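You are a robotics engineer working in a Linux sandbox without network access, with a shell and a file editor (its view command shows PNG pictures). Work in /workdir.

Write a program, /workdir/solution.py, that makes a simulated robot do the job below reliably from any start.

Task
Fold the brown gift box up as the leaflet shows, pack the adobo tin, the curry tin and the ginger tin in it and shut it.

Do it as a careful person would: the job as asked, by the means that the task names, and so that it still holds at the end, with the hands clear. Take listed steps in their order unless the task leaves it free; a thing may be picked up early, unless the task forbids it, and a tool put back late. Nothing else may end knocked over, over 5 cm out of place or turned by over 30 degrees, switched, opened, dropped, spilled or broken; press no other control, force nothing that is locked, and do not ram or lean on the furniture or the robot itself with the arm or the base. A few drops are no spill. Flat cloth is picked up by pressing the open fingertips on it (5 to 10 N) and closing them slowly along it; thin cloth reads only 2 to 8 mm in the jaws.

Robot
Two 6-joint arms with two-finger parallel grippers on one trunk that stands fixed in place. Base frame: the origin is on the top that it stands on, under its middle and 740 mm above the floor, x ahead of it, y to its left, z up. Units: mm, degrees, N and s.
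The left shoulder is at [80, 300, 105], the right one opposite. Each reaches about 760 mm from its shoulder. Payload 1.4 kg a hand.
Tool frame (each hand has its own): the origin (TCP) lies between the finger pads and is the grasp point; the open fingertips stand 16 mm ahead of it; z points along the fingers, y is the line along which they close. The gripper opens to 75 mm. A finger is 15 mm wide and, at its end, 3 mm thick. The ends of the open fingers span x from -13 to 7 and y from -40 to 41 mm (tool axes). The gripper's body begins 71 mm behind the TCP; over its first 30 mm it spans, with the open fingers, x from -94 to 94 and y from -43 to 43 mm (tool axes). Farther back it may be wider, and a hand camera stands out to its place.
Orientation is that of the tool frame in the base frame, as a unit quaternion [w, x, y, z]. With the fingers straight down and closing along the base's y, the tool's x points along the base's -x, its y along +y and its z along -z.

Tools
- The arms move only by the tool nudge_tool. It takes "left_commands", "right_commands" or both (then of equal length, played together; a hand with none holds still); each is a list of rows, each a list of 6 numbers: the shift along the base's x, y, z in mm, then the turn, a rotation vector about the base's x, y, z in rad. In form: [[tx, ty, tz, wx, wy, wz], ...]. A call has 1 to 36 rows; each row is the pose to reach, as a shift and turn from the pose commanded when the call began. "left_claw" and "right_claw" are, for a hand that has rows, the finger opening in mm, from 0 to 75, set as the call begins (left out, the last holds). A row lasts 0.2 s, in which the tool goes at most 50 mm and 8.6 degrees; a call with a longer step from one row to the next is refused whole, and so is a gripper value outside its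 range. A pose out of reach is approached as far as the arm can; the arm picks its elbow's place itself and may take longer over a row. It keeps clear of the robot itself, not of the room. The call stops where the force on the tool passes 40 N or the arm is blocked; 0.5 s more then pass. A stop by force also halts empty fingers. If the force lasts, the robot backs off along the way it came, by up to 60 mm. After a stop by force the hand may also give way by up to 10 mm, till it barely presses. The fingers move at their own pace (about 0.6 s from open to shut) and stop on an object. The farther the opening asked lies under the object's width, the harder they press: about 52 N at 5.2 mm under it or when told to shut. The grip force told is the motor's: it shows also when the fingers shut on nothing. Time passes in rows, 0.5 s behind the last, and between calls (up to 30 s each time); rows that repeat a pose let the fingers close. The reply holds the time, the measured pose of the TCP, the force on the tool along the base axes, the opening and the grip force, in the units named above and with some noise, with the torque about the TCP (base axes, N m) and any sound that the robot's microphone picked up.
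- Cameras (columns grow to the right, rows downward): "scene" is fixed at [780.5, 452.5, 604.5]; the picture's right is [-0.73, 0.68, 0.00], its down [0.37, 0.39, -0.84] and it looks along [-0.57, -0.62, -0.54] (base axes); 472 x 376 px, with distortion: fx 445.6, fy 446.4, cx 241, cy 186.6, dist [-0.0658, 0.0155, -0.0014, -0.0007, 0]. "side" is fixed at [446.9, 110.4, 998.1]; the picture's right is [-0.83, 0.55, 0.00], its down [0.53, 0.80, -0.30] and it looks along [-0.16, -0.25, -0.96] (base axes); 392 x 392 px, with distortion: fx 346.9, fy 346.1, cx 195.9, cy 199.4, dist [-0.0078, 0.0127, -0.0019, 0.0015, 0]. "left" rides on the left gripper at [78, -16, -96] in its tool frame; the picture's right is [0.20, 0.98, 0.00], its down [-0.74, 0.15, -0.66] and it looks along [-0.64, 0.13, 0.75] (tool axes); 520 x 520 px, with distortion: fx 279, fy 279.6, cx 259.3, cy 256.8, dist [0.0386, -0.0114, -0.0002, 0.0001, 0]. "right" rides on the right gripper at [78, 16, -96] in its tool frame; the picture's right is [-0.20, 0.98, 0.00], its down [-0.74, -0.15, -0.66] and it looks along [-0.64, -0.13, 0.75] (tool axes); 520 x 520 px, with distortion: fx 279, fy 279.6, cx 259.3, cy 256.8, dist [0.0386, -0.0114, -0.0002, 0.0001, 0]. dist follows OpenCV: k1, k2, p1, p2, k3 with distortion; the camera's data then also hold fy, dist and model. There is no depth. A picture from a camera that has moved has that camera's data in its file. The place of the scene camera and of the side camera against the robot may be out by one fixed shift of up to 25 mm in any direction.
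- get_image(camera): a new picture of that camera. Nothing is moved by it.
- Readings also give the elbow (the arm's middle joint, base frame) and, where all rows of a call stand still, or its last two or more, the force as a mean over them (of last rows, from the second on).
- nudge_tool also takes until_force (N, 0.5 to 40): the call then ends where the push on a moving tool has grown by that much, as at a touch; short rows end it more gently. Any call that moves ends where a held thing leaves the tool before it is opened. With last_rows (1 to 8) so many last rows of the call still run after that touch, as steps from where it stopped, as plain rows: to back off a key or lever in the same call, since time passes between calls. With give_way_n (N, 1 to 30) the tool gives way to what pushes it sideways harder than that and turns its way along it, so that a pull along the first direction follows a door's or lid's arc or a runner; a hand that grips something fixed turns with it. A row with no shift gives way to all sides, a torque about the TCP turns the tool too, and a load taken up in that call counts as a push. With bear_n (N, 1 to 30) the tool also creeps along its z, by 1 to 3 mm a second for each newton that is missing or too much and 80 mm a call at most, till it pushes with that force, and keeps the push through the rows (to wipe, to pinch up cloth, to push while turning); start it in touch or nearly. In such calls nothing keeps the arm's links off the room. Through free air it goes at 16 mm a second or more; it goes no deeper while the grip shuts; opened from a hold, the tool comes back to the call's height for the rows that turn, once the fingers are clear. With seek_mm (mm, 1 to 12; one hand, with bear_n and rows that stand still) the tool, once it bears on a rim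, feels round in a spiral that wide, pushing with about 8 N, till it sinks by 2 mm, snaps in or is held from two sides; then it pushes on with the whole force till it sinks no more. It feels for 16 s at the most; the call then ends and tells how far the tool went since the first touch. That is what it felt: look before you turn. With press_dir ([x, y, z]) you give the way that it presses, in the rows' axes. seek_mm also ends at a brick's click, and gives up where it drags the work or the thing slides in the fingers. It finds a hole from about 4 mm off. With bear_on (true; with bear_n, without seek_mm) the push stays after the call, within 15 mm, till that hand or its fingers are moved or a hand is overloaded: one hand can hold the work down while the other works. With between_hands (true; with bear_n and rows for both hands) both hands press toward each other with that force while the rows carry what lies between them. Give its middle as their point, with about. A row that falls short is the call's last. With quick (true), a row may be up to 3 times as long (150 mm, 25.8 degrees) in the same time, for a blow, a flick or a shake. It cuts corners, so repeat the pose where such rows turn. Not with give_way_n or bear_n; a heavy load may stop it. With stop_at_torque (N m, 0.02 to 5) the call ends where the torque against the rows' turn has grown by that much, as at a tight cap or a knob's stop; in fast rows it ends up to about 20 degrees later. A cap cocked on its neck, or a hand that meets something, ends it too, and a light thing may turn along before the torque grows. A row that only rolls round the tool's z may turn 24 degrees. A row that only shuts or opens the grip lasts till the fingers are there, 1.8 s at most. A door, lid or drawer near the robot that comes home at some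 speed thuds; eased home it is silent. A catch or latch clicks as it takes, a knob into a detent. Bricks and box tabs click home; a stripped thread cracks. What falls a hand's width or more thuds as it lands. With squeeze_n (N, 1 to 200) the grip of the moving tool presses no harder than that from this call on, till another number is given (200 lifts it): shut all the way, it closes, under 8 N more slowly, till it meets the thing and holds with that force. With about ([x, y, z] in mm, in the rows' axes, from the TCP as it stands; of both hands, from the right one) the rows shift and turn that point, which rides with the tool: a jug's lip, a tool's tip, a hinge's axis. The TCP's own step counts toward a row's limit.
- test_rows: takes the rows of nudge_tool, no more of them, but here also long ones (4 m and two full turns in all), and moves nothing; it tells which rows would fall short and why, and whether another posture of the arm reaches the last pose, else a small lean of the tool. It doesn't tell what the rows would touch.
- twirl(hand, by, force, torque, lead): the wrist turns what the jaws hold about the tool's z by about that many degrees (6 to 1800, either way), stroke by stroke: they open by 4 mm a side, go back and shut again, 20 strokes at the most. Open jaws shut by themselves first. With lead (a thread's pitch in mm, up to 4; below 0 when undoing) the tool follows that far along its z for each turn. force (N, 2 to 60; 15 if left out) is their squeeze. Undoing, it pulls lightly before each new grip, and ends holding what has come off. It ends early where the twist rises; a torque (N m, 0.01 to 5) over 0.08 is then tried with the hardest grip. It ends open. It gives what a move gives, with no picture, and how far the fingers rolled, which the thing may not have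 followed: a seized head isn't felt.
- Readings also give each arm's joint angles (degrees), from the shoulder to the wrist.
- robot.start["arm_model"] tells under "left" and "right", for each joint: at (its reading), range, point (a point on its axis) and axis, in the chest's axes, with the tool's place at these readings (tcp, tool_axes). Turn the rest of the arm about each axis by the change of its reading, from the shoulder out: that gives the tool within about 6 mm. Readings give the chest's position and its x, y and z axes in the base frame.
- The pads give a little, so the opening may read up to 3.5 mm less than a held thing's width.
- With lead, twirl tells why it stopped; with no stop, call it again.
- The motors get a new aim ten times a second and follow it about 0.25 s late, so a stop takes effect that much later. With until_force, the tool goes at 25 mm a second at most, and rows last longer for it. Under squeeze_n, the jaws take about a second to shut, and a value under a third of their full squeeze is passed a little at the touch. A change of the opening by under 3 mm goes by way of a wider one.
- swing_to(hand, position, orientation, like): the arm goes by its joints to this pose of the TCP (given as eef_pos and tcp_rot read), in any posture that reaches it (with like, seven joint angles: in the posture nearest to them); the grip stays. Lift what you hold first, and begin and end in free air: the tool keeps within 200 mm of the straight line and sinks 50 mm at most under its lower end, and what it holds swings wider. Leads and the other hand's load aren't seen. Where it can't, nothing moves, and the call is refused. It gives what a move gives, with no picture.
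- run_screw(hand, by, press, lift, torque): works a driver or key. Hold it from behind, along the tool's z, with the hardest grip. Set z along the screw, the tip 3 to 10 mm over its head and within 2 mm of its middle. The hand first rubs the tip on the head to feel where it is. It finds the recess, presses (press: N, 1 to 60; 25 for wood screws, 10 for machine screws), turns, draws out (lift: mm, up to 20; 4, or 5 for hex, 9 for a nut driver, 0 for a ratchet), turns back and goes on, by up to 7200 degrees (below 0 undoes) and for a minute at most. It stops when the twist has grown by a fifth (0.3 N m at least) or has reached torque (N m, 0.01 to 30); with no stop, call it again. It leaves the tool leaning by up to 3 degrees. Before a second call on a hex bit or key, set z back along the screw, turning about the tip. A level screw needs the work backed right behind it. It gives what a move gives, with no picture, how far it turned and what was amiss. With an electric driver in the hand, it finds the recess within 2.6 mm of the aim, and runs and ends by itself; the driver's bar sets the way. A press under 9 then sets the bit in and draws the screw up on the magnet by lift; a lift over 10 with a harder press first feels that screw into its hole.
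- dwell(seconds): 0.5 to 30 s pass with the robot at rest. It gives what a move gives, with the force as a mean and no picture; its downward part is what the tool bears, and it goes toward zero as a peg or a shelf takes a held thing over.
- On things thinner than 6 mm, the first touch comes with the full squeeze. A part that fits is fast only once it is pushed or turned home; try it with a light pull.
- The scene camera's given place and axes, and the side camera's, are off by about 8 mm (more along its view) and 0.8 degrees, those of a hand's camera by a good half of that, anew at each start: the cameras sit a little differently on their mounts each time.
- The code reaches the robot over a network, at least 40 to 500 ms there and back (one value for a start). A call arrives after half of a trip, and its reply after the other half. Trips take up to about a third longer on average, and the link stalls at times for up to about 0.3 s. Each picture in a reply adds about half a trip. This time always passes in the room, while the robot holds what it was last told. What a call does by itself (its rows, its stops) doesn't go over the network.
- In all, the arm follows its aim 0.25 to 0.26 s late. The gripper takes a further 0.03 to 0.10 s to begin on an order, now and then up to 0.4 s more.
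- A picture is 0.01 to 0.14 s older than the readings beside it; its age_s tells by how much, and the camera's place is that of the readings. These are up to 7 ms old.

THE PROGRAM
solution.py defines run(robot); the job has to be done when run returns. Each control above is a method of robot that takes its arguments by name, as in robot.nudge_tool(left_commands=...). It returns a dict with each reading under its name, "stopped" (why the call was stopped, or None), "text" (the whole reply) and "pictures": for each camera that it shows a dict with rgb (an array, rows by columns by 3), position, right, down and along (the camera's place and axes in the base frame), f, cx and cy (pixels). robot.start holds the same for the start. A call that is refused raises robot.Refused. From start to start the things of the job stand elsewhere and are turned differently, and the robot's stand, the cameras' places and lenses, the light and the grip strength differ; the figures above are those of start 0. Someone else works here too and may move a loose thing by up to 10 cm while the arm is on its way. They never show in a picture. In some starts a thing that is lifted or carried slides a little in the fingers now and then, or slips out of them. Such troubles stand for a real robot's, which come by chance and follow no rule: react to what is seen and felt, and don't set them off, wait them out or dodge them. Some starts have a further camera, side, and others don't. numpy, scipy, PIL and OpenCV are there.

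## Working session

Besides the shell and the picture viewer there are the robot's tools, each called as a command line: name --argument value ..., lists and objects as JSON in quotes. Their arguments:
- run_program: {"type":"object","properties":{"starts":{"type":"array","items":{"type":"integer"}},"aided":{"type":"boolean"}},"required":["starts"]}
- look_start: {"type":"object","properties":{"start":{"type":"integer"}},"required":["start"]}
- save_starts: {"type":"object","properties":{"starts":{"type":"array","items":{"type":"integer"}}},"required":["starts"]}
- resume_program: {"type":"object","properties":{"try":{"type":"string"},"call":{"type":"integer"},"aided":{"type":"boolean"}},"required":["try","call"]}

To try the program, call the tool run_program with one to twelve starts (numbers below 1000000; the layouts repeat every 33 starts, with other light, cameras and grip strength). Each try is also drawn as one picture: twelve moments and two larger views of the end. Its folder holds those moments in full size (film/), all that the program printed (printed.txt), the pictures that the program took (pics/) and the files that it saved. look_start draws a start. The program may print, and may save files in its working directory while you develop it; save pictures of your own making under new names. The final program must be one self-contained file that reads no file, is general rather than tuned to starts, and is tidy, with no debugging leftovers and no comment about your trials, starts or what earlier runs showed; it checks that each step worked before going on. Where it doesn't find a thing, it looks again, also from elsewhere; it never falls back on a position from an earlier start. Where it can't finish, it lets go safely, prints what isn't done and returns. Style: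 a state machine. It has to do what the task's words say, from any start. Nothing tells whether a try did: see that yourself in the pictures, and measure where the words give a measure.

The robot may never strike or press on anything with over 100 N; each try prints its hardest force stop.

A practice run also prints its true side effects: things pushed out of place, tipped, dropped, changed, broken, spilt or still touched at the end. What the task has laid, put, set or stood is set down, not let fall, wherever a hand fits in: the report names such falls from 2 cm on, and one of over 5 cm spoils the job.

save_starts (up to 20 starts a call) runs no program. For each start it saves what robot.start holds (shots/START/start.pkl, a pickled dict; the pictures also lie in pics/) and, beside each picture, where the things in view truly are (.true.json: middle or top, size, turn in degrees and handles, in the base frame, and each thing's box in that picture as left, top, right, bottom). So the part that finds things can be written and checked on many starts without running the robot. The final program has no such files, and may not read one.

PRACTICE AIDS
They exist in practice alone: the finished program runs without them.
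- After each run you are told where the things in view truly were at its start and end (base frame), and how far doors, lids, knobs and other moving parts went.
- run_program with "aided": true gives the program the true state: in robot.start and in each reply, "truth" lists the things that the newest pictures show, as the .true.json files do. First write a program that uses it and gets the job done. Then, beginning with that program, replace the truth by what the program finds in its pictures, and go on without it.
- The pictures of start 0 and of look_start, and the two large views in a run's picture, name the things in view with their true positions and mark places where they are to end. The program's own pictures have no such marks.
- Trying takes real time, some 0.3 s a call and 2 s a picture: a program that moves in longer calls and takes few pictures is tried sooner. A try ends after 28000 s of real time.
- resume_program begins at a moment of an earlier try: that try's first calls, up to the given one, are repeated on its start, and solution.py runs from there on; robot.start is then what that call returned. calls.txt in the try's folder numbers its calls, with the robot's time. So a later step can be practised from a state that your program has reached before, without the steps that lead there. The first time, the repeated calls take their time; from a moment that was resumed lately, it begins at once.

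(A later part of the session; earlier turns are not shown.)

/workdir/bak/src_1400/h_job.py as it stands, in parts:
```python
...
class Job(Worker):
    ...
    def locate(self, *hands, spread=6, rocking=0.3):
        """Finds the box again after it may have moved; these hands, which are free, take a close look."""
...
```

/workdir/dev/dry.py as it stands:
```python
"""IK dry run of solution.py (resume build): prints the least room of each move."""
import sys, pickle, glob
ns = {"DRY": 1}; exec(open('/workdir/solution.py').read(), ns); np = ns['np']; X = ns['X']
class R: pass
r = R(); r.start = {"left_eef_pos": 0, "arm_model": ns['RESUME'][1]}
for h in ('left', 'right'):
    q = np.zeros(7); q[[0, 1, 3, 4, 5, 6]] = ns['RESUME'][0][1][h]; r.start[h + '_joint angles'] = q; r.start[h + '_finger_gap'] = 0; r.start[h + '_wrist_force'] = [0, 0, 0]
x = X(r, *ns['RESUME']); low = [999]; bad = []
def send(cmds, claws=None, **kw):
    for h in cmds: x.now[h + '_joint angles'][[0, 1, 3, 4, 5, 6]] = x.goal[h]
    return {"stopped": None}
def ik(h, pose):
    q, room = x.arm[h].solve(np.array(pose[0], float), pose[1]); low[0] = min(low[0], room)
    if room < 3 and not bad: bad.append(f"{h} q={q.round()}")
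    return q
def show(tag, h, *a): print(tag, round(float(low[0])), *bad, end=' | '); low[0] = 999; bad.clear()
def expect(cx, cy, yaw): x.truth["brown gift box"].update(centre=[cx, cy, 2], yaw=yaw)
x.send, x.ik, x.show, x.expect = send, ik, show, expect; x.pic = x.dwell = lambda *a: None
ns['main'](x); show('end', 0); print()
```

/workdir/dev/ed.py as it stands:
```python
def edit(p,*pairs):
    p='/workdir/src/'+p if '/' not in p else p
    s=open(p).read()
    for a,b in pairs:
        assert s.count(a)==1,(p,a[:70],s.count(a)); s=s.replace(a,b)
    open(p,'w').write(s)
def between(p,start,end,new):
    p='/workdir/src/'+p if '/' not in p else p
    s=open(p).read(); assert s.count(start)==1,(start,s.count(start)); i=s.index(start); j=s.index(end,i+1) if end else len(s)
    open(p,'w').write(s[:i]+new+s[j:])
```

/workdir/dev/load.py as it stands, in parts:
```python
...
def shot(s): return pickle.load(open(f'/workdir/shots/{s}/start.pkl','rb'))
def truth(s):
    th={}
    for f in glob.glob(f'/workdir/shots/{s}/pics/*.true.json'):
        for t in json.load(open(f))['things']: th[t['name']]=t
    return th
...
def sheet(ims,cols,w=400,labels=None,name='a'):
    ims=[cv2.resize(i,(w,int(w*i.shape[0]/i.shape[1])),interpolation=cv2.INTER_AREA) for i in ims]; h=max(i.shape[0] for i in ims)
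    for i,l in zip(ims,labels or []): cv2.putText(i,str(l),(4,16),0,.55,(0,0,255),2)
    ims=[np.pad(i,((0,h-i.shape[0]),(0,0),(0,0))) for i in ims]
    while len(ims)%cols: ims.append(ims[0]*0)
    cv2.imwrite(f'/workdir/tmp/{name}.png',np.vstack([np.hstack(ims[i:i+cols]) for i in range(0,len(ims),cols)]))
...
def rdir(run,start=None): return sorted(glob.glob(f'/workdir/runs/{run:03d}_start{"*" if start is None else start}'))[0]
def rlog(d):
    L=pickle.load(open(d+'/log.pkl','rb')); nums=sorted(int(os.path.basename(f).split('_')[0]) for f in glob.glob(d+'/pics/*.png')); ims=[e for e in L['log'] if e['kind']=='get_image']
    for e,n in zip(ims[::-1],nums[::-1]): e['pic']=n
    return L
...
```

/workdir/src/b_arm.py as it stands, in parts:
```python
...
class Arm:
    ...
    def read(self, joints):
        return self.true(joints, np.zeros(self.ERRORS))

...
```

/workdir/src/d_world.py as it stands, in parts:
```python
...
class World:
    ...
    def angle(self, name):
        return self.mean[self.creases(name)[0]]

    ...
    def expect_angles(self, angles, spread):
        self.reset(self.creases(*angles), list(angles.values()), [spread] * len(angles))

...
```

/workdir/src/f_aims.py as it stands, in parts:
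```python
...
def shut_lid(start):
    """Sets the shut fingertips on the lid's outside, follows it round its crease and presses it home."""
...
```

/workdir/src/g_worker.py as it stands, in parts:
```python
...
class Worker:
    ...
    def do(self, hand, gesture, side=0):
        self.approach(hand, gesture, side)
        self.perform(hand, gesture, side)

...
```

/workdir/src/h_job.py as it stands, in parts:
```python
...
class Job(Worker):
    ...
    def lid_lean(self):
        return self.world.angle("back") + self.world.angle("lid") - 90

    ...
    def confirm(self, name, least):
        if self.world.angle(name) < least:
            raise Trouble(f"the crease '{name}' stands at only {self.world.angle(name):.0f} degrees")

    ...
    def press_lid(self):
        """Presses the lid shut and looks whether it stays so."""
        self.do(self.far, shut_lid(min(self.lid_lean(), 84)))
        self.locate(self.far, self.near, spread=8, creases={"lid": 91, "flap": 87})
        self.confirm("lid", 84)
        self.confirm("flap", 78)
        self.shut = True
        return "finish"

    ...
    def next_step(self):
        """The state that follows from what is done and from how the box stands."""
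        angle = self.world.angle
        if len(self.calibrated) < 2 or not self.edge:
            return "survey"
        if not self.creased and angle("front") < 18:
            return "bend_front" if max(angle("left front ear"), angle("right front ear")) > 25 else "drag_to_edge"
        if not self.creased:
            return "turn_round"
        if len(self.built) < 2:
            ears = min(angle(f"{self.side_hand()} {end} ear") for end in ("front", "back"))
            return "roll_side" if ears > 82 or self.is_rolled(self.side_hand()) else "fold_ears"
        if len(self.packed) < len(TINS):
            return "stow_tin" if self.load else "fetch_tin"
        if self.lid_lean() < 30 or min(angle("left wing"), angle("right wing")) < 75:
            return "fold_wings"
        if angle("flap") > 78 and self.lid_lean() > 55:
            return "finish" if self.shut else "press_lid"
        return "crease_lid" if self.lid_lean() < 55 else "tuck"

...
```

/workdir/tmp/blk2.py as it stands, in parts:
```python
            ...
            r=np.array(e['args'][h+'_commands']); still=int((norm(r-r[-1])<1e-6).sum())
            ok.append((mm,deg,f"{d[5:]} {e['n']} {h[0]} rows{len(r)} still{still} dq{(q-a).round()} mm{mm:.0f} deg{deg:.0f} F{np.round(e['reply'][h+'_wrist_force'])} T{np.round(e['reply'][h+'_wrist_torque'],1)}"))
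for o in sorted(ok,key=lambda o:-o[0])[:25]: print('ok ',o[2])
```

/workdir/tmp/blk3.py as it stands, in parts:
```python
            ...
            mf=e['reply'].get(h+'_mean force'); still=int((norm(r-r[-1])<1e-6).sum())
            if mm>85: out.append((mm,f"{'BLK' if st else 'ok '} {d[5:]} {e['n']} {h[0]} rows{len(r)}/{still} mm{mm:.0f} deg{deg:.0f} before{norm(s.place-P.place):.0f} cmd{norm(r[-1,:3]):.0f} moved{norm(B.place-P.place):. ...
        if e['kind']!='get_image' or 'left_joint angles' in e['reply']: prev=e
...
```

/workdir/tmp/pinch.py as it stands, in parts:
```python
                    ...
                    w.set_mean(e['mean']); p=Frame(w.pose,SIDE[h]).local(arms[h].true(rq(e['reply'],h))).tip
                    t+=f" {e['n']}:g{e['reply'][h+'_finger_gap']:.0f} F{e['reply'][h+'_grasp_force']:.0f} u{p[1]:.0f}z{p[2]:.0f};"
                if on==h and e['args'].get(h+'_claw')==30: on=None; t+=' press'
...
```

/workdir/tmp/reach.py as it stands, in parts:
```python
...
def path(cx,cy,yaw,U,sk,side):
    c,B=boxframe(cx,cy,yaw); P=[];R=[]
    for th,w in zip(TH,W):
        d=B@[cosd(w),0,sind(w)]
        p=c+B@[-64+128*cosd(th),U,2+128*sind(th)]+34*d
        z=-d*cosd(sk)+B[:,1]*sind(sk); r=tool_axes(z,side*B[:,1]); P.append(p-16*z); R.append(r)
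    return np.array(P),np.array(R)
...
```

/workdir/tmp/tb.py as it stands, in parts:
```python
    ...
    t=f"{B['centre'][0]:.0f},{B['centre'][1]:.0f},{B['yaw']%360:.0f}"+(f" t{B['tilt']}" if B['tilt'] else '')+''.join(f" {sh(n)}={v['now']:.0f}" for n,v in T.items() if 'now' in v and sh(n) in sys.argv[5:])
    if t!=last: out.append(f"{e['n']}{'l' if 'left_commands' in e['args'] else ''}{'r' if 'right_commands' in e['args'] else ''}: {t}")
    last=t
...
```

```bash
cd /workdir && cat > tmp/e1.py <<'E'
exec(open('dev/ed.py').read())
edit('h_job.py',
('''        """Presses the lid shut and looks whether it stays so."""
        self.do(self.far, shut_lid(min(self.lid_lean(), 84)))
        self.locate(self.far, self.near, spread=8, creases={"lid": 91, "flap": 87})
        self.confirm("lid", 84)
        self.confirm("flap", 78)
''','''        """Presses the lid shut and looks whether it stays so, which it does only with its flap behind the front wall."""
        self.do(self.far, shut_lid(min(self.lid_lean(), 84)))
        self.world.expect_angles({"flap": 87, "left wing": 89, "right wing": 89}, 1)
        self.locate(self.far, self.near, spread=8, creases={"lid": 91})
        self.confirm("lid", 84)
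'''),
('''        if self.lid_lean() < 30 or min(angle("left wing"), angle("right wing")) < 75:
            return "fold_wings"
        if angle("flap") > 78 and self.lid_lean() > 55:
            return "finish" if self.shut else "press_lid"
''','''        if self.lid_lean() > 78 or (self.lid_lean() > 55 and angle("flap") > 78):
            return "finish" if self.shut else "press_lid"
        if self.lid_lean() < 30 or (self.lid_lean() < 55 and min(angle("left wing"), angle("right wing")) < 75):
            return "fold_wings"
'''))
E
python3 tmp/e1.py; cat src/b_arm.py | sed -n 1,155p; sed -n 1,150p src/e_body.py
```

```text
# --------------------------------------------------------------------------------------------------------------- arms

class Arm:
    """Closed-form kinematics of one arm, as it is read and as it truly stands.

    The errors are: joint offsets (6), the foot's shift (3) and lean (2), the tool's shift (3), sag under gravity (4).
    """
    JOINTS = [0, 1, 3, 4, 5, 6]
    STRAIGHT = np.array([0, 0, 90, 0, 90, 0.0])
    TOOL = np.array([[0, 0, 1], [0, 1, 0], [-1, 0, 0.0]])
    ERRORS = 18
    LEANS = np.array([unit(np.subtract(way, 1)) * angle for angle in (2, 4, 7, 10, 14) for way in np.ndindex(3, 3, 3)])

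    def __init__(self, model, chest):
        at = np.array(model["at"], float)[self.JOINTS]
        self.limits = np.array(model["range"], float)[self.JOINTS]
        points = np.vstack([np.array(model["point"], float)[self.JOINTS], model["tcp"]]) + chest
        axes = unit(np.array(model["axis"], float)[self.JOINTS])
        for i in range(6):
            step = turn(axes[i] * (self.STRAIGHT[i] - at[i]))
            points[i:] = (points[i:] - points[i]) @ step.T + points[i]
            axes[i:] = axes[i:] @ step.T
        self.sign = np.sign(axes[range(6), [2, 1, 1, 1, 2, 0]])
        self.foot = points[0] * [1, 1, 0]
        flat = (points - self.foot) * [1, 0, 1]
        wrist = np.array([flat[4, 0], 0, flat[5, 2]])
        self.shoulder = flat[1]
        self.links = np.array([flat[2] - flat[1], flat[3] - flat[2], wrist - flat[3], flat[6] - wrist])
        self.planar = self.links[:3, 0] + 1j * self.links[:3, 2]
        self.error = np.zeros(self.ERRORS)

    def loads(self, joints):
        """The torque of gravity on each joint, as a share of a usual one."""
        angles = (joints - self.STRAIGHT) * self.sign
        pitch = np.cumsum(angles[..., 1:4], axis=-1)
        upper, fore, last = np.moveaxis((self.planar * np.exp(-1j * np.radians(pitch))).real, -1, 0)
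        hand = 1.1 * last + 90 * cosd(pitch[..., 2]) * cosd(angles[..., 4])
        sideways = -sind(pitch[..., 2]) * sind(angles[..., 4])
        none = np.zeros_like(hand)
        return np.stack([none, (2.6 * upper + 1.6 * fore + hand) / 900, (1.6 * fore + hand) / 500, hand / 150, sideways, none], -1) * self.sign

    def offsets(self, joints, error):
        return error[:6] + self.loads(joints) * np.r_[0, error[14:18], 0]

    def chain(self, joints, error=None):
        """The tool's place and axes, and the shoulder, elbow, forearm's end, wrist and wrist motor, at these readings."""
        error = self.error if error is None else error
        angles = (joints + self.offsets(joints, error) - self.STRAIGHT) * self.sign
        frame = turn_about(0, error[9]) @ turn_about(1, error[10]) @ turn_about(2, angles[..., 0])
        points = [self.foot + error[6:9] + frame @ self.shoulder]
        for i in range(3):
            frame = frame @ turn_about(1, angles[..., i + 1])
            points.append(points[-1] + frame @ self.links[i])
        points.append(points[3] + 55 * frame[..., 2])
        frame = frame @ turn_about(2, angles[..., 4]) @ turn_about(0, angles[..., 5])
        axes = frame @ self.TOOL
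        return points[3] + frame @ self.links[3] + axes @ error[11:14], axes, np.stack(points, -2)

    def true(self, joints, error=None):
        return Aim(*self.chain(joints, error)[:2])

    def read(self, joints):
        return self.true(joints, np.zeros(self.ERRORS))

    def solve(self, aim):
        """The joint readings that truly give this pose, and the room in degrees that they leave to the limits."""
        error = self.error
        lean = turn_about(0, error[9]) @ turn_about(1, error[10])
        wrist = (aim.place - aim.axes @ (error[11:14] + self.TOOL.T @ self.links[3]) - self.foot - error[6:9]) @ lean
        yaw = np.degrees(np.arctan2(wrist[..., 1], wrist[..., 0]))
        frame = turn_about(2, -yaw) @ lean.T @ aim.axes @ self.TOOL.T
        side = np.arcsin(np.clip(frame[..., 1, 0], -1, 1))
        pitch = np.arctan2(-frame[..., 2, 0], frame[..., 0, 0])
        pitch = np.where(pitch < -2, pitch + 2 * np.pi, pitch)
        roll = np.arctan2(-frame[..., 1, 2], frame[..., 1, 1])
        upper, fore, last = self.planar
        span = (np.hypot(wrist[..., 0], wrist[..., 1]) - self.shoulder[0] + 1j * (wrist[..., 2] - self.shoulder[2])
                - last * np.exp(-1j * pitch))
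        cosine = (abs(span) ** 2 - abs(upper) ** 2 - abs(fore) ** 2) / (2 * abs(upper) * abs(fore))
        elbow = np.arccos(np.clip(cosine, -1, 1)) + np.angle(fore / upper)
        lift = -np.angle(span / (upper + fore * np.exp(-1j * elbow)))
        angles = np.degrees(np.stack([np.radians(yaw), lift, elbow, pitch - lift - elbow, side, roll], -1))
        joints = angles * self.sign + self.STRAIGHT
        joints = joints - self.offsets(joints - error[:6], error)
        room = np.minimum(joints - self.limits[:, 0], self.limits[:, 1] - joints).min(-1)
        return joints, np.minimum(room, 200 * (0.97 - cosine))

    def reach(self, aim):
        """The joint readings for an aim; the tool leans about its fingertips by as little as the joints' limits need."""
        joints, room = self.solve(aim)
        if room > 2.5:
            return joints
        axes = turn(self.LEANS) @ aim.axes
        joints, room = self.solve(Aim(aim.tip - axes @ TIP, axes))
        best = (10 * np.minimum(room, 2.5) - norm(self.LEANS)).argmax()
        if room[best] < 1.5:
            raise Cramped(f"the place {aim.place.round()} is out of reach")
        return joints[best]


class Balls(NamedTuple):
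    """A shape made of spheres."""
    centres: np.ndarray
    radii: np.ndarray

    def part(self, which):
        return Balls(self.centres[..., which, :], self.radii[which])

    def joined(self, *others):
        return Balls(*(np.concatenate(parts) for parts in zip(self, *others)))

    def gap_to(self, other):
        """The least distance between the surfaces of two shapes."""
        between = norm(self.centres[..., :, None, :] - other.centres[..., None, :, :])
        return (between - self.radii[:, None] - other.radii).min((-1, -2))


# Spheres as (x, y, z, radius) in the tool's frame; a finger's y counts from its pad.
FINGER = np.array([(-1, 1, 11, 6), (-6, 2, 0, 11), (-3, 4, -17, 11), (-21, 4, -19, 11), (-4, 9, -37, 15), (-35, 9, -38, 15),
                   (-5, 13, -55, 17), (-38, 13, -55, 17), (-72, 13, -56, 17)], float)
PALM = np.array([(x, y, -76, 21) for x in (-79, -44, -8) for y in (-26, 26)] + [(-44, y, -70, 15) for y in (-52, 52)]
                + [(-44, 0, z, 32) for z in (-110, -145, -180)], float)
STALK = np.array([(0, 0, -116, 12), (25, 5, -112, 10), (50, 10, -106, 10), (81, 16, -101, 19)], float)
FINGERS = slice(0, 2 * len(FINGER))
GRIPPER = slice(0, FINGERS.stop + len(PALM))
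HAND = slice(0, GRIPPER.stop + len(STALK))
MOVING = slice(0, HAND.stop + 8)
FOREARM = slice(HAND.stop + 2, MOVING.stop)
STAND = slice(MOVING.stop, None)
# The trunk's pole and foot, and the plates under the arms.
FIXED = np.array([*((0, 0, z, 22) for z in range(100, 700, 32)), (0, 0, 10, 52), (0, 0, 50, 52),
                  *((68, side * y, 40, 34) for side in (-1, 1) for y in range(220, 381, 40))], float)
TRUNK = Balls(FIXED[:, :3], FIXED[:, 3])


def trunk_clearance(whole):
    """The room between an arm and the space that the robot keeps free round its trunk and its own foot."""
    return np.min([whole.part(MOVING).gap_to(TRUNK) - 12, whole.part(FOREARM).gap_to(TRUNK) - 22,
                   whole.part(HAND).gap_to(whole.part(STAND)) - 5], axis=0)


def arm_balls(arm, hand, joints, gap):
    """The arm at these joint readings as spheres, from the fingers to the foot."""
    place, axes, points = arm.chain(joints)
    finger = FINGER + [0, gap / 2, 0, 0]
    tool = np.vstack([finger, finger * [1, -1, 1, 1], PALM, STALK * [1, SIDE[hand], 1, 1]])
    shoulder, elbow, forearm, wrist, motor = np.moveaxis(points, -2, 0)
    quarters = (0.25, 0.5, 0.75)
    links = [(wrist, 40), (motor, 38), (forearm, 42), *((forearm + (elbow - forearm) * t, 38) for t in quarters), (elbow, 52),
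             *((elbow + (shoulder - elbow) * t, 40) for t in quarters), (shoulder, 48),
             (np.broadcast_to(arm.foot + 25 * UP, shoulder.shape), 48)]
    centres = place[..., None, :] + tool[:, :3] @ np.swapaxes(axes, -1, -2)
    return Balls(np.concatenate([centres, np.stack([p for p, _ in links], -2)], -2), np.r_[tool[:, 3], [r for _, r in links]])


# ------------------------------------------------------------------------------------------------------------- moving

class Body:
    """Sends joint paths as rows, with allowance for the joints' softness and friction.

    A path has one line for each step: six joint readings, then the force and the moment that the fingertips are to exert.
    """
    STIFFNESS = np.array([80, 80, 80, 10, 10, 10.0])
    FRICTION = np.array([0.35, 0.2, 0.41, 0.62, 0.78, 0.68])
    LOAD_FRICTION = np.array([0, 1.0, 0.57, 0.31, 0, 0])
    DROOP = np.array([0, 0.12, -0.2, -0.15, -0.47, 0])

    def __init__(self, robot):
        self.robot, self.reply, self.clicks = robot, robot.start, 0
        self.arms = {hand: Arm(robot.start["arm_model"][hand], np.array(robot.start["chest position"])) for hand in HANDS}
        self.sent, self.goal, self.lead = {}, {}, {}
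        self.take_over({hand: self.joints(hand) for hand in HANDS})

    def take_over(self, commands):
        """Goes on from these joint commands."""
        for hand, joints in commands.items():
            self.sent[hand], self.goal[hand], self.lead[hand] = joints, np.r_[joints, np.zeros(6)], np.zeros(6)

    def joints(self, hand):
        return np.array(self.reply[hand + "_joint angles"], float)[Arm.JOINTS]

    def gap(self, hand):
        return self.reply[hand + "_finger_gap"]

    def pose(self, hand):
        return self.arms[hand].true(self.joints(hand))

    def aim(self, hand):
        goal = self.goal[hand]
        return self.arms[hand].true(goal[:6]).pushing(goal[6:9], goal[9:])

    def balls(self, hand, joints=None, gap=None):
        return arm_balls(self.arms[hand], hand, self.joints(hand) if joints is None else joints, self.gap(hand) if gap is None else gap)

    def shape(self, camera, joints=None):
        """What of the robot may stand in a camera's sight."""
        return TRUNK.joined(*(self.balls(hand, joints).part(GRIPPER) if hand == camera else self.balls(hand) for hand in HANDS))

    def picture(self, camera):
        picture = self.robot.get_image(camera=camera)["pictures"][camera]
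        return View(camera, picture, self.joints(camera) if camera in HANDS else None, self.shape(camera))

    def wait(self, seconds):
        for start in range(0, seconds, 30):
            self.reply = self.robot.dwell(seconds=min(30, seconds - start))

    def strained(self, hand, joints, force, moment):
        """The joint command at which the arm, standing at these readings, exerts this force and moment."""
        arm = self.arms[hand]
        pose = arm.true(joints[..., None, :] + np.vstack([np.zeros(6), 0.01 * np.eye(6)]))
        shifts = (pose.tip[..., 1:, :] - pose.tip[..., :1, :]) / 1000
        turns = pose.axes[..., 1:, :, :] @ np.swapaxes(pose.axes[..., :1, :, :], -1, -2)
        work = (shifts * force[..., None, :] + turns[..., [2, 0, 1], [1, 2, 0]] * moment[..., None, :]).sum(-1)
        return joints + np.degrees(work / math.radians(0.01) / self.STIFFNESS) + self.DROOP * arm.loads(joints)

    def friction(self, hand, joints):
        return self.FRICTION + self.LOAD_FRICTION * abs(self.arms[hand].loads(joints))

    def play(self, paths, claws=None, hold=2, **options):
        commands = {}
        for hand, path in paths.items():
            steps, lead, rows = np.array([self.goal[hand], *path]), self.lead[hand], []
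            strained, limits = self.strained(hand, steps[:, :6], steps[:, 6:9], steps[:, 9:]), self.arms[hand].limits
            for last, command, band in zip(strained, strained[1:], self.friction(hand, steps[1:, :6])):
                lead = np.clip(lead + 3 * (command - last), np.minimum(-band, lead), np.maximum(band, lead))
                rows.append(np.clip(command + lead, limits[:, 0] + 0.5, limits[:, 1] - 0.5))
            commands[hand], self.lead[hand], self.goal[hand] = rows + rows[-1:] * hold, lead, path[-1]
        self.send(commands, claws, **options)

    def send(self, commands, claws=None, **options):
        """Plays joint commands to their end, and takes them up again after a harmless stop."""
        count = max(map(len, commands.values()))
        commands = {hand: np.array([*rows, *[rows[-1]] * (count - len(rows))]) for hand, rows in commands.items()}
        options.update({hand + "_claw": claw for hand, claw in (claws or {}).items() if claw is not None})
        gaps, stops = {hand: self.gap(hand) for hand in HANDS if hand + "_claw" not in options}, 0
        while count:
            commands = {hand: np.vstack([self.sent[hand], rows]) for hand, rows in commands.items()}
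            parts = np.max([self.parts(hand, rows, 46, 8) for hand, rows in commands.items()], axis=0)
            commands, before = {hand: subdivided(rows, parts) for hand, rows in commands.items()}, dict(self.sent)
            self.nudge({hand: rows[:36] for hand, rows in commands.items()}, options)
            options, done = {}, 36
            if self.reply["stopped"] or "short by" in self.reply["text"]:
                stops += 1
                commands = {hand: np.tile(before[hand], (parts.sum(), 1)) for hand in HANDS} | commands
                done = self.after_stop(commands, gaps) if self.reply["stopped"] else self.after_shortfall(commands, before)
                if done is None or stops > 4:
                    self.take_over(self.sent)
                    raise Stopped(self.reply["stopped"] or "an arm fell short of its aim")
            commands, count = {hand: rows[done:] for hand, rows in commands.items()}, max(0, parts.sum() - done)

    def nudge(self, commands, options):
        for hand, rows in commands.items():
            start, poses = self.arms[hand].read(self.sent[hand]), self.arms[hand].read(rows)
            options[hand + "_commands"] = np.c_[poses.place - start.place, np.radians(turn_between(start.axes, poses.axes))].tolist()
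        try:
            self.reply = self.robot.nudge_tool(**options)
        except self.robot.Refused as refusal:
            self.take_over(self.sent)
            raise Stopped(str(refusal)) from refusal
        self.sent.update({hand: rows[-1] for hand, rows in commands.items()})
        self.clicks += self.reply["text"].count("click")

    def after_stop(self, commands, gaps):
        """How many rows are done at a stop at which a hand only lost touch or was strained too far; else None."""
        strain = re.search(r"row (\d+) \((left|right) hand\): the arm was blocked", self.reply["stopped"])
        touch = re.search(r"row (\d+).*held thing left", self.reply["stopped"])
        self.sent = {hand: self.joints(hand) for hand in HANDS}
        if touch and all(self.gap(hand) > 0.8 * gap - 0.3 for hand, gap in gaps.items()):
            return int(touch[1]) - 1
        if strain and norm(self.goal[strain[2]][6:9]) > 6:
            rows, row = commands[strain[2]], int(strain[1]) - 1
            rows[row:] += 0.15 * (self.joints(strain[2]) - rows[row])
            return row
        return None

    def after_shortfall(self, commands, before):
        """Notes where the commands stand after a row fell short; gives how many rows are done if it was by little."""
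        hand, row, mm, degrees = re.search(r"(left|right) hand out of reach.*?row (\d+).*short by ([\d.]+) mm and ([\d.]+)",
                                           self.reply["text"]).groups()
        rows, row = commands[hand], int(row) - 1
        ends = np.array([rows[row], rows[row - 1] if row else before[hand]])
        share = min(1, float(mm) / max(1, norm(np.subtract(*self.arms[hand].read(ends).place))))
        rows[norm(rows - ends[0]) < 0.01] = ends[0] + (ends[1] - ends[0]) * share
        self.sent = {hand: commands[hand][row].copy() for hand in HANDS}
        return row + 1 if float(mm) < 15 and float(degrees) < 6 else None

    def parts(self, hand, joints, mm, degrees):
        """Into how many rows each step between joint readings has to be cut."""
        poses = self.arms[hand].read(joints)
        shifts, turns = norm(np.diff(poses.place, axis=0)), norm(turn_between(poses.axes[:-1], poses.axes[1:]))
        return np.ceil(np.maximum(np.maximum(shifts / mm, turns / degrees), 1)).astype(int)

    def line(self, hand, aims, mm=25, degrees=5):
        """The path that takes the tool through these aims in straight lines."""
        path, last = [], self.aim(hand)
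        for aim in aims:
            count = math.ceil(max(1, norm(aim.place - last.place) / mm, norm(turn_between(last.axes, aim.axes)) / degrees,
                                  norm(aim.force - last.force) / 3))
            for step in (last.toward(aim, (i + 1) / count) for i in range(count)):
                path.append(np.r_[self.arms[hand].reach(step), step.force, step.moment])
            last = aim
        return path
```

```bash
cd /workdir && for s in 36 47 50; do grep -n -B3 -A6 -i "TROUBLE" runs/096_start$s/notes.txt | head -40; echo; done; cat tmp/tr.py
```

```text
11-76 L 327,-227,95 e3,1,0 fr=31/31
12-== 76 turn_round
13-   STOP 83 stopped in row 2 (right hand): the force on the tool passed its limit at 40 N (the readings are from after the stop); the commande
14:TROUBLE stopped in row 2 (right hand): the force on the tool passed its limit at 40 N (the readings are from after the stop); the commanded pose is now the me @ turn_round hold_front take do perform move play send
15-== 83 recover
16-94 L 315,-229,96 e4,1,0
17-== 94 turn_round
18-   station [ 343. -186.  -74.] room 25
19-111 L 343,-185,287 e4,1,0 fr=88/90
20-== 111 raise_back

11-77 L 302,187,69 e-3,-0,0 fr=32/32
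12-== 77 turn_round
13-   STOP 85 stopped in row 2 (left hand): the force on the tool passed its limit at 40 N (the readings are from after the stop); the commanded
14:TROUBLE stopped in row 2 (left hand): the force on the tool passed its limit at 40 N (the readings are from after the stop); the commanded pose is now the mea @ turn_round hold_front take do perform move play send
15-== 85 recover
16-96 L 291,189,68 e-3,-0,0
17-== 96 turn_round
18-   station [ 355.  205. -108.] room 25
19-113 L 358,203,252 e-4,-1,1 fr=89/90
20-== 113 raise_back

2-== 32 drag_to_edge
3-   station [ 311. -175.  126.] room 10
4-   STOP 38 stopped in row 10 (right hand): the force on the tool passed its limit at 40 N (the readings are from after the stop); the command
5:TROUBLE stopped in row 10 (right hand): the force on the tool passed its limit at 40 N (the readings are from after the stop); the commanded pose is now the m @ drag_to_edge drag move play send
6-== 38 recover
7-49 L 302,-198,128 e10,-5,-0
8-== 49 drag_to_edge
9-   station [ 309. -171.  128.] room 8
10-== 49 lift_ear
11-   station [ 287. -238.   72.] room 12
--
57-419 L 348,-108,265 e12,-7,-2 li=72/75 fl=95/94
58-== 419 press_lid
59-433 L 348,-110,266 e12,-9,-1 li=89/94 fl=76/85
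60:TROUBLE the crease 'flap' stands at only 76 degrees @ press_lid confirm
61-== 433 recover
62-   unseen lw rw
63-443 L 348,-110,266 e12,-9,-1 rw=73/89
64-== 443 fold_wings
65-   unseen lw
66-   unseen lw
67-   unseen lw
68-453 L 347,-110,266 e11,-9,-1 li=94/94 lw=98/89
69:TROUBLE the place [314. -29. -35.] is out of reach @ fold_wings take_wings approach make_room reach
70-== 453 recover
71-   unseen lw
72-   unseen lw
73-   unseen lw
74-465 L 347,-109,265 e11,-8,-2 rw=79/89
75-== 465 tuck
76-   STOP 476 stopped in row 3 (left hand): the force on the tool passed its limit at 47 N (the readings are from after the stop); the commanded
77:TROUBLE stopped in row 3 (left hand): the force on the tool passed its limit at 47 N (the readings are from after the stop); the commanded pose is now the mea @ tuck take do perform move play send
78-== 476 recover
79-   unseen lw
80-   unseen lw
81-494 L 357,-109,261 e10,-9,-0 fl=85/85 lw=76/89
82-== 494 fold_wings
83-   unseen lw
84-502 L 357,-108,261 e10,-8,0 rw=68/89
85:TROUBLE the place [336.  13. -32.] is out of reach @ fold_wings take_wings approach make_room reach

"""tr.py run start from to [names] : per call, actual tip vs aim in the box frame"""
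exec(open('dev/load.py').read())
run,s,a,b=map(int,sys.argv[1:5]); d=rdir(run,s); L=rlog(d); S=L['start'] if 'arm_model' in L['start'] else shot(s%33)
arms={h:Arm(S['arm_model'][h],np.array(S['chest position'])) for h in HANDS}; w=World(arms)
for e in L['log']:
    if not a<=e['n']<=b: continue
    w.set_mean(e['mean']); r=e['reply']
    if e['kind']=='get_image': print(e['n'],'pic',e['args']['camera']); continue
    t=f"{e['n']}"+(' dwell' if e['kind']=='dwell' else '')
    for h in HANDS:
        if h+'_commands' in e['args']:
            F=Frame(w.pose,SIDE[h]); p=F.local(arms[h].true(rq(r,h))); g=F.local(arms[h].true(e['sent'][1][h][:6]))
            t+=f" {h[0]} tip{p.tip.round().astype(int)} off{(p.tip-g.tip).round().astype(int)} rot{turn_between(g.axes,p.axes).round().astype(int)} gap{r[h+'_finger_gap']:.1f}"+(f"<{e['args'][h+'_claw']:.0f}" if h+'_claw' in e['args'] else '')
    if 'squeeze_n' in e['args']: t+=f" sq{e['args']['squeeze_n']}"
    print(t,(r['stopped'] or '')[:60],'CLICK'*('click' in r['text']))
```

```bash
cd /workdir && sed -n 150,185p src/e_body.py; python3 tmp/tr.py 96 36 77 85; python3 tmp/tr.py 96 47 78 87;  python3 tmp/tr.py 96 50 33 39; python3 - <<'E'
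exec(open('dev/load.py').read())
for s,ns in ((36,(82,83)),(47,(84,85)),(50,(37,38))):
    L=rlog(rdir(96,s))
    for e in L['log']:
        if e['n'] in ns and e['kind']!='get_image':
            r=e['reply']; h='left' if 'left_commands' in e['args'] else 'right'
            print(s,e['n'],r[h+'_wrist_force'],r[h+'_wrist_torque'],r[h+'_finger_gap'],r[h+'_grasp_force'],np.round(e['args'][h+'_commands'],2)[:4].tolist()); print('    ',r['text'][:500].replace('\n',' | '))
E
```

```text
    def move(self, hand, *aims, mm=25, degrees=5, claw=None, hold=2, **options):
        self.play({hand: self.line(hand, aims, mm, degrees)}, {hand: claw}, hold, **options)

    def follow(self, hand, corners, claw=None):
        """Goes through free air along straight lines in joint space."""
        path = []
        for start, end in zip([self.goal[hand][:6], *corners], corners):
            fine = np.linspace(start, end, 9)
            count = max(self.parts(hand, fine, 40 / 8, 7 / 8))
            path += [*np.linspace(start, end, count + 1)[1:], end]
        self.play({hand: np.c_[path, np.zeros((len(path), 6))]}, {hand: claw}, 1)

    def grip(self, hand, claw, **options):
        self.play({hand: [self.goal[hand]] * 4}, {hand: claw}, **options)

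    def relax(self, hand):
        """Lets the command come back to where the arm stands, so that it doesn't spring when it is freed."""
        joints = self.joints(hand)
        self.goal[hand], self.lead[hand] = np.r_[joints, np.zeros(6)], np.zeros(6)
        self.send({hand: np.linspace(self.sent[hand], joints, 4)[1:]})


def subdivided(rows, parts):
    return np.vstack([np.linspace(start, end, count + 1)[1:] for start, end, count in zip(rows, rows[1:], parts)])


class Planner:
    """Finds ways through free air for one arm, among the box, the tins and the rest of the robot."""
    LEVERS = np.array([6, 6, 5, 3.5, 3, 1.6])

    def __init__(self, body, hand, box, things, bounds, gap, load=None):
        self.body, self.hand, self.box, self.things, self.bounds, self.gap, self.load = body, hand, box, things, bounds, gap, load
        self.arm, self.other = body.arms[hand], body.balls(OTHER[hand])

    def fixed_clearance(self, whole):
77 r tip[98 40 97] off[4 5 1] rot[0 0 0] gap74.4<75  
78 pic side
79 pic scene
80 pic right
81 r tip[97 39 97] off[3 4 1] rot[ 0 -1  0] gap74.4<75  
82 r tip[93 38 11] off[-1  3 -1] rot[0 0 0] gap74.4  
83 r tip[91 40 19] off[ 27   5 -17] rot[0 0 0] gap40.5<0 stopped in row 2 (right hand): the force on the tool passed  
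84 r tip[92 40 18] off[1 0 0] rot[0 0 0] gap40.5  
85 r tip[93 40 18] off[ 2  0 -1] rot[0 0 0] gap70.5<70 sq200  
78 r tip[ 172 -488  129] off[ 0 -1 -1] rot[0 0 0] gap75.0  
79 l tip[ 93  39 100] off[0 4 4] rot[1 0 0] gap74.8<75  
80 pic side
81 pic scene
82 pic left
83 l tip[ 94  39 100] off[1 4 4] rot[1 0 0] gap74.8<75  
84 l tip[94 38 14] off[1 3 2] rot[1 0 0] gap74.8  
85 l tip[90 41 26] off[ 26   6 -10] rot[2 0 0] gap34.3<0 stopped in row 2 (left hand): the force on the tool passed i 
86 l tip[95 40 23] off[ 4 -1 -3] rot[ 0 -1  0] gap34.3  
87 l tip[95 40 23] off[ 5 -1 -3] rot[ 0 -1  0] gap64.1<64 sq200  
33 r tip[-14   3  48] off[ 1  3 -1] rot[1 0 0] gap75.1<75  
34 pic side
35 pic scene
36 r tip[-18   6  11] off[-3  6 -1] rot[1 1 0] gap75.1  
37 r tip[-17   1   5] off[-2  1  1] rot[0 1 0] gap74.9  
38 r tip[29 19  6] off[-10  -8   2] rot[ 0 -1  1] gap75.3 stopped in row 10 (right hand): the force on the tool passed 
39 r tip[27 19  5] off[-1  0  0] rot[0 0 0] gap75.3  
36 82 [-0.7, -0.1, 2.9] [-0.01, 0.07, 0.02] 74.4 0.0 [[-6.65, -2.54, -17.48, -0.01, 0.02, 0.0], [-7.07, -2.41, -28.69, -0.01, 0.03, -0.0], [-7.42, -2.42, -39.19, -0.01, 0.03, -0.0], [-7.78, -2.44, -49.7, -0.01, 0.03, -0.0]]
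     clock: 159.7 | left_eef_pos: [282.5, 328.9, 146.6] | left_tcp_rot: [-0.011, -0.05, 0.999, -0.005] | left_wrist_force: [1.7, 0.1, 0.7] | left_mean force: [1.28, -0.41, 0.48] | left_wrist_torque: [0.01, -0.02, 0.04] | left_finger_gap: 75.3 | left_grasp_force: 0.0 | left_joint angles: [-7.4, 0.5, 0.0, 99.4, 81.4, 89.6, -1.7] | left_elbow: [81.2, 303.6, 370.1] | right_eef_pos: [414.4, -180.8, 26.8] | right_tcp_rot: [0.005, 0.737, -0.676, 0.005] | right_wrist_force: [-0.7, -0.1, 2.9] | right_mean force: [0.28, 0.07, 1.6] | righ
36 83 [-0.7, 0.8, 1.8] [-0.04, 0.07, -0.04] 40.5 0.0 [[-5.35, 0.34, 14.4, 0.01, -0.01, -0.0], [-12.37, -0.11, 16.76, 0.02, -0.0, -0.0], [-17.42, 0.35, 19.0, 0.02, 0.0, -0.0], [-22.45, 0.82, 21.27, 0.03, 0.01, -0.0]]
     clock: 160.7 | left_eef_pos: [282.7, 328.6, 146.5] | left_tcp_rot: [-0.011, -0.05, 0.999, -0.005] | left_wrist_force: [0.1, 0.0, 0.6] | left_wrist_torque: [-0.03, -0.01, -0.01] | left_finger_gap: 75.3 | left_grasp_force: 0.1 | left_joint angles: [-7.4, 0.5, 0.0, 99.4, 81.4, 89.5, -1.7] | left_elbow: [81.2, 303.6, 370.1] | right_eef_pos: [412.5, -179.6, 34.5] | right_tcp_rot: [0.002, 0.735, -0.678, 0.005] | right_wrist_force: [-0.7, 0.8, 1.8] | right_wrist_torque: [-0.04, 0.07, -0.04] | right_finger_gap: 40.5 | right_grasp_
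47 84 [0.4, 0.6, 1.7] [0.0, 0.03, 0.03] 74.8 0.1 [[-7.22, 3.04, -18.45, 0.01, 0.03, -0.0], [-7.53, 3.12, -28.95, 0.01, 0.03, -0.0], [-7.85, 3.2, -39.45, 0.01, 0.03, -0.0], [-8.17, 3.28, -49.95, 0.01, 0.03, -0.0]]
     clock: 214.5 | left_eef_pos: [379.6, 115.0, 30.8] | left_tcp_rot: [0.007, -0.571, 0.821, -0.015] | left_wrist_force: [0.4, 0.6, 1.7] | left_mean force: [-0.05, -0.37, 1.87] | left_wrist_torque: [0.0, 0.03, 0.03] | left_finger_gap: 74.8 | left_grasp_force: 0.1 | left_joint angles: [23.1, 21.6, 0.0, 100.6, 55.9, 89.8, 92.8] | left_elbow: [168.6, 253.4, 352.2] | right_eef_pos: [292.9, -332.1, 145.4] | right_tcp_rot: [0.008, 0.082, 0.997, -0.012] | right_wrist_force: [0.4, 1.7, -2.7] | right_mean force: [0.37, 0.44, -2.38] | r
47 85 [2.5, -0.4, 0.6] [-0.05, 0.06, -0.09] 34.3 0.3 [[-6.16, 3.89, 12.84, 0.0, -0.01, 0.0], [-10.38, 6.95, 14.98, 0.01, -0.01, 0.0], [-14.27, 9.86, 17.17, 0.02, -0.01, 0.0], [-18.14, 12.77, 19.4, 0.03, -0.01, 0.0]]
     clock: 215.9 | left_eef_pos: [375.5, 114.2, 42.6] | left_tcp_rot: [-0.001, -0.569, 0.822, -0.017] | left_wrist_force: [2.5, -0.4, 0.6] | left_wrist_torque: [-0.05, 0.06, -0.09] | left_finger_gap: 34.3 | left_grasp_force: 0.3 | left_joint angles: [23.1, 20.4, 0.0, 99.6, 58.3, 88.9, 92.4] | left_elbow: [164.5, 256.7, 350.9] | right_eef_pos: [293.2, -331.7, 145.2] | right_tcp_rot: [0.008, 0.082, 0.997, -0.011] | right_wrist_force: [-0.6, -0.3, -1.1] | right_wrist_torque: [0.03, 0.0, 0.04] | right_finger_gap: 75.0 | right_gras
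50 37 [-0.5, -1.1, 19.8] [0.32, -0.6, -0.13] 74.9 0.1 [[-1.21, -6.32, -5.96, -0.04, 0.0, 0.0], [-2.85, -8.16, -10.69, -0.05, 0.01, 0.0], [-4.55, -10.02, -15.35, -0.06, 0.02, 0.0], [-6.32, -11.88, -19.95, -0.07, 0.02, 0.01]]
     clock: 90.2 | left_eef_pos: [275.2, 334.3, 146.2] | left_tcp_rot: [-0.025, -0.109, 0.994, 0.02] | left_wrist_force: [3.0, 0.5, 1.5] | left_mean force: [2.82, -0.28, 1.48] | left_wrist_torque: [0.0, -0.02, 0.0] | left_finger_gap: 75.3 | left_grasp_force: 0.0 | left_joint angles: [-8.1, 0.3, 0.0, 100.0, 82.4, 92.3, 4.5] | left_elbow: [82.9, 301.0, 369.2] | right_eef_pos: [255.2, -239.6, 18.9] | right_tcp_rot: [-0.029, 0.471, 0.881, -0.011] | right_wrist_force: [-0.5, -1.1, 19.8] | right_mean force: [-0.55, -1.35, 18.77] | ri
50 38 [2.6, 0.9, -0.3] [-0.05, 0.02, -0.04] 75.3 0.0 [[15.95, 13.67, 6.46, 0.07, -0.06, -0.01], [29.96, 22.61, 12.18, 0.11, -0.11, -0.01], [39.45, 31.11, 16.38, 0.16, -0.15, -0.02], [48.64, 39.59, 21.31, 0.2, -0.18, -0.02]]
     clock: 92.7 | left_eef_pos: [275.3, 334.0, 146.1] | left_tcp_rot: [-0.025, -0.108, 0.994, 0.019] | left_wrist_force: [-0.3, -1.0, 0.1] | left_wrist_torque: [0.03, 0.0, 0.01] | left_finger_gap: 75.3 | left_grasp_force: 0.1 | left_joint angles: [-8.1, 0.3, 0.0, 100.0, 82.4, 92.3, 4.4] | left_elbow: [82.9, 301.0, 369.2] | right_eef_pos: [280.0, -199.3, 19.5] | right_tcp_rot: [-0.026, 0.464, 0.885, 0.001] | right_wrist_force: [2.6, 0.9, -0.3] | right_wrist_torque: [-0.05, 0.02, -0.04] | right_finger_gap: 75.3 | right_grasp_for
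```

```bash
cd /workdir; python3 - <<'E'
exec(open('dev/load.py').read())
print([ (int(os.path.basename(d)), 'side' in shot(int(os.path.basename(d)))['pictures']) for d in sorted(glob.glob('shots/*'),key=lambda d:int(os.path.basename(d))) if not 'side' in shot(int(os.path.basename(d)))['pictures']], len(glob.glob('shots/*')))
print(sorted({d.split('start')[1] for d in glob.glob('runs/*') if not glob.glob(d+'/pics/*side*')}))
E
cat tmp/dry.py; cat tmp/st.py; cat runs/091_start27/notes.txt | head -40; ls runs | grep -E "start(15|27)$"
```

```text
[] 33
['0', '24']
__name__='x'; exec(open('tmp/st.py').read())
import traceback
Worker.check_grip=lambda *a,**k:None
Job.locate=lambda self,*h,**k:[self.world.expect_angles(k.get("creases") or {},3)]+[self.inspect(x,self.world.at["pose"]) for x in h]
_st=Job.sink_tabs
def _s(self,hand):
    try: _st(self,hand)
    except Trouble as e:
        if "click" not in str(e): raise
Job.sink_tabs=_s
Worker.look=lambda *a:1
Body.pose=lambda self,hand:self.aim(hand).pushing()
Job.spot_tin=lambda self,views,name,centre,reach: centre
_sn=Worker.station
def _n(self,*a,**k):
    out=_sn(self,*a,**k); ROOMS.append(f"{sys._getframe(1).f_code.co_name[:4]}{out[1]:.0f}"+(str(out[0].round().astype(int)) if os.environ.get('V') else '')); return out
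Worker.station=_n
_re=Arm.reach
def _r(self,aim):
    q=_re(self,aim); LEAN[j.state]=max(LEAN.get(j.state,0),int(norm(turn_between(self.true(q).axes,aim.axes)))); return q
Arm.reach=_r
for s in map(int,sys.argv[1:]):
    j=setup(s); j.camera_side=SIDE[j.near]; j.state='drag_to_edge'; t=time.time(); ROOMS=[]; LEAN={}
    try:
        for h in HANDS: j.park(h)
        while j.state: j.state=getattr(j,j.state)()
        out='ok'
    except Trouble as e: out=f"{j.state} {e} {[f.name for f in traceback.extract_tb(e.__traceback__)[2:6]]}"
    print(s,out,' '.join(r for r in ROOMS if r[:4] not in('turn','ear_') and (os.environ.get('V') or int(r[4:])<12)),{k:v for k,v in LEAN.items() if v>2})
exec(open('dev/load.py').read()); exec(open('dev/fake.py').read())
def setup(s):
    S=shot(s); job=Job(Fake(S)); w=job.world; T=truth(s); b=T['brown gift box']
    w.expect_pose(np.r_[b['centre'][:2],b['yaw']],15,0.02)
    for c in job.fixed+list(HANDS): w.correct(job.views[c])
    job.tins={n:np.array(T[n]['centre']) for n in TINS}; P=np.array(list(job.tins.values())); a=unit(P[0]-P[2])
    job.board=Frame((*P[1,:2],np.degrees(np.arctan2(a[1],a[0])))); job.calibrated=list(HANDS)
    if (w.pose[1]+P[1,1])/2>270: job.near,job.far=job.far,job.near
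    job.edge=TableEdge.find([w.orient(v) for v in job.views.values()],w.box())
    return job
if __name__=='__main__':
    out={}
    for s in range(33):
        j=setup(s); out[s]=j.edge and (tuple(j.edge.outward),j.edge.distance); print(s,j.edge and (round(np.degrees(np.arctan2(*j.edge.outward[1::-1]))),round(j.edge.distance)),end='; ')
    pickle.dump(out,open('tmp/edge.pkl','wb'))
== 0 survey
== 32 drag_to_edge
   station [405.  -7. 124.] room -69
44 L 374,-48,160 e4,-0,-0
   station [ 380. -195.  160.] room -537
56 L 383,-191,152 e3,-0,-0
   station [ 381. -145.  152.] room -460
68 L 382,-148,153 e4,-0,-1
   station [ 381. -147.  153.] room -475
== 68 lift_ear
TROUBLE the place [ 577. -142.   69.] is out of reach @ lift_ear take do approach travel reach
== 68 recover
74 L 382,-148,153 e4,-0,-1
== 74 drag_to_edge
   station [ 381. -145.  153.] room -475
== 74 lift_ear
TROUBLE the place [ 577. -142.   69.] is out of reach @ lift_ear take do approach travel reach
== 75 recover
81 L 382,-148,153 e4,-0,-1
== 81 drag_to_edge
   station [ 381. -144.  153.] room -476
== 81 lift_ear
TROUBLE the place [ 577. -142.   69.] is out of reach @ lift_ear take do approach travel reach
== 82 recover
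88 L 382,-148,153 e4,-0,-1
== 88 drag_to_edge
   station [ 381. -144.  153.] room -476
== 88 lift_ear
TROUBLE the place [ 577. -142.   69.] is out of reach @ lift_ear take do approach travel reach
083_start27
091_start27
```

save_starts --starts '[1000,1001,1002,1003,1004,1005,1006,1007,1008,1009,1010,1011,500000,500001,500002,500003,777777,888888,123456,999999]'

```text
shots/1000: start.pkl, pics/000_scene.true.json, pics/000_right.true.json, pics/000_left.true.json, pics/000_side.true.json
shots/1001: start.pkl, pics/000_scene.true.json, pics/000_right.true.json, pics/000_left.true.json, pics/000_side.true.json
shots/1002: start.pkl, pics/000_scene.true.json, pics/000_right.true.json, pics/000_left.true.json, pics/000_side.true.json
shots/1003: start.pkl, pics/000_scene.true.json, pics/000_right.true.json, pics/000_left.true.json, pics/000_side.true.json
shots/1004: start.pkl, pics/000_scene.true.json, pics/000_right.true.json, pics/000_left.true.json, pics/000_side.true.json
shots/1005: start.pkl, pics/000_scene.true.json, pics/000_right.true.json, pics/000_left.true.json, pics/000_side.true.json
shots/1006: start.pkl, pics/000_scene.true.json, pics/000_right.true.json, pics/000_left.true.json, pics/000_side.true.json
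shots/1007: start.pkl, pics/000_scene.true.json, pics/000_right.true.json, pics/000_left.true.json, pics/000_side.true.json
shots/1008: start.pkl, pics/000_scene.true.json, pics/000_right.true.json, pics/000_left.true.json, pics/000_side.true.json
shots/1009: start.pkl, pics/000_scene.true.json, pics/000_right.true.json, pics/000_left.true.json, pics/000_side.true.json
shots/1010: start.pkl, pics/000_scene.true.json, pics/000_right.true.json, pics/000_left.true.json, pics/000_side.true.json
shots/1011: start.pkl, pics/000_scene.true.json, pics/000_right.true.json, pics/000_left.true.json, pics/000_side.true.json
shots/500000: start.pkl, pics/000_scene.true.json, pics/000_right.true.json, pics/000_left.true.json, pics/000_side.true.json
shots/500001: start.pkl, pics/000_scene.true.json, pics/000_right.true.json, pics/000_left.true.json, pics/000_side.true.json
shots/500002: start.pkl, pics/000_scene.true.json, pics/000_right.true.json, pics/000_left.true.json, pics/000_side.true.json
shots/500003: start.pkl, pics/000_scene.true.json, pics/000_right.true.json, pics/000_left.true.json, pics/000_side.true.json
shots/777777: start.pkl, pics/000_scene.true.json, pics/000_right.true.json, pics/000_left.true.json, pics/000_side.true.json
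shots/888888: start.pkl, pics/000_scene.true.json, pics/000_right.true.json, pics/000_left.true.json, pics/000_side.true.json
shots/123456: start.pkl, pics/000_scene.true.json, pics/000_right.true.json, pics/000_left.true.json, pics/000_side.true.json
shots/999999: start.pkl, pics/000_scene.true.json, pics/000_right.true.json, pics/000_left.true.json, pics/000_side.true.json
```

```bash
cd /workdir && sed -i 's/Job.spot_tin=lambda self,views,name,centre,reach: centre/Job.spot_tin=lambda self,views,name,centre,*a: centre\nJob.holds_tin=lambda self: True\nJob.spot_packed_tin=lambda *a: None/' tmp/dry.py; for s in 1000 1001 1002 1003 1004 1005 1006 1007 1008 1009 1010 1011 500000 500001 500002 500003 777777 888888 123456 999999; do echo -n "$s:$(ls shots/$s/pics | grep -c side) "; done; echo; python3 - <<'E'
exec(open('dev/load.py').read())
ims=[];labs=[]
for s in (15,27):
    for c in ('scene','side'):
        ims.append(shot(s)['pictures'][c]['rgb'][...,::-1].copy()); labs.append(f'{s} {c}')
    print(s,{k:(np.round(v['centre']).tolist(),v.get('yaw')) for k,v in truth(s).items()})
sheet(ims,2,600,labs)
E
```

```text
1000:3 1001:3 1002:3 1003:3 1004:3 1005:3 1006:3 1007:3 1008:3 1009:3 1010:3 1011:3 500000:3 500001:3 500002:3 500003:3 777777:3 888888:3 123456:3 999999:3 Traceback (most recent call last):
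  File "<stdin>", line 6, in <module>
KeyError: 'centre'
```

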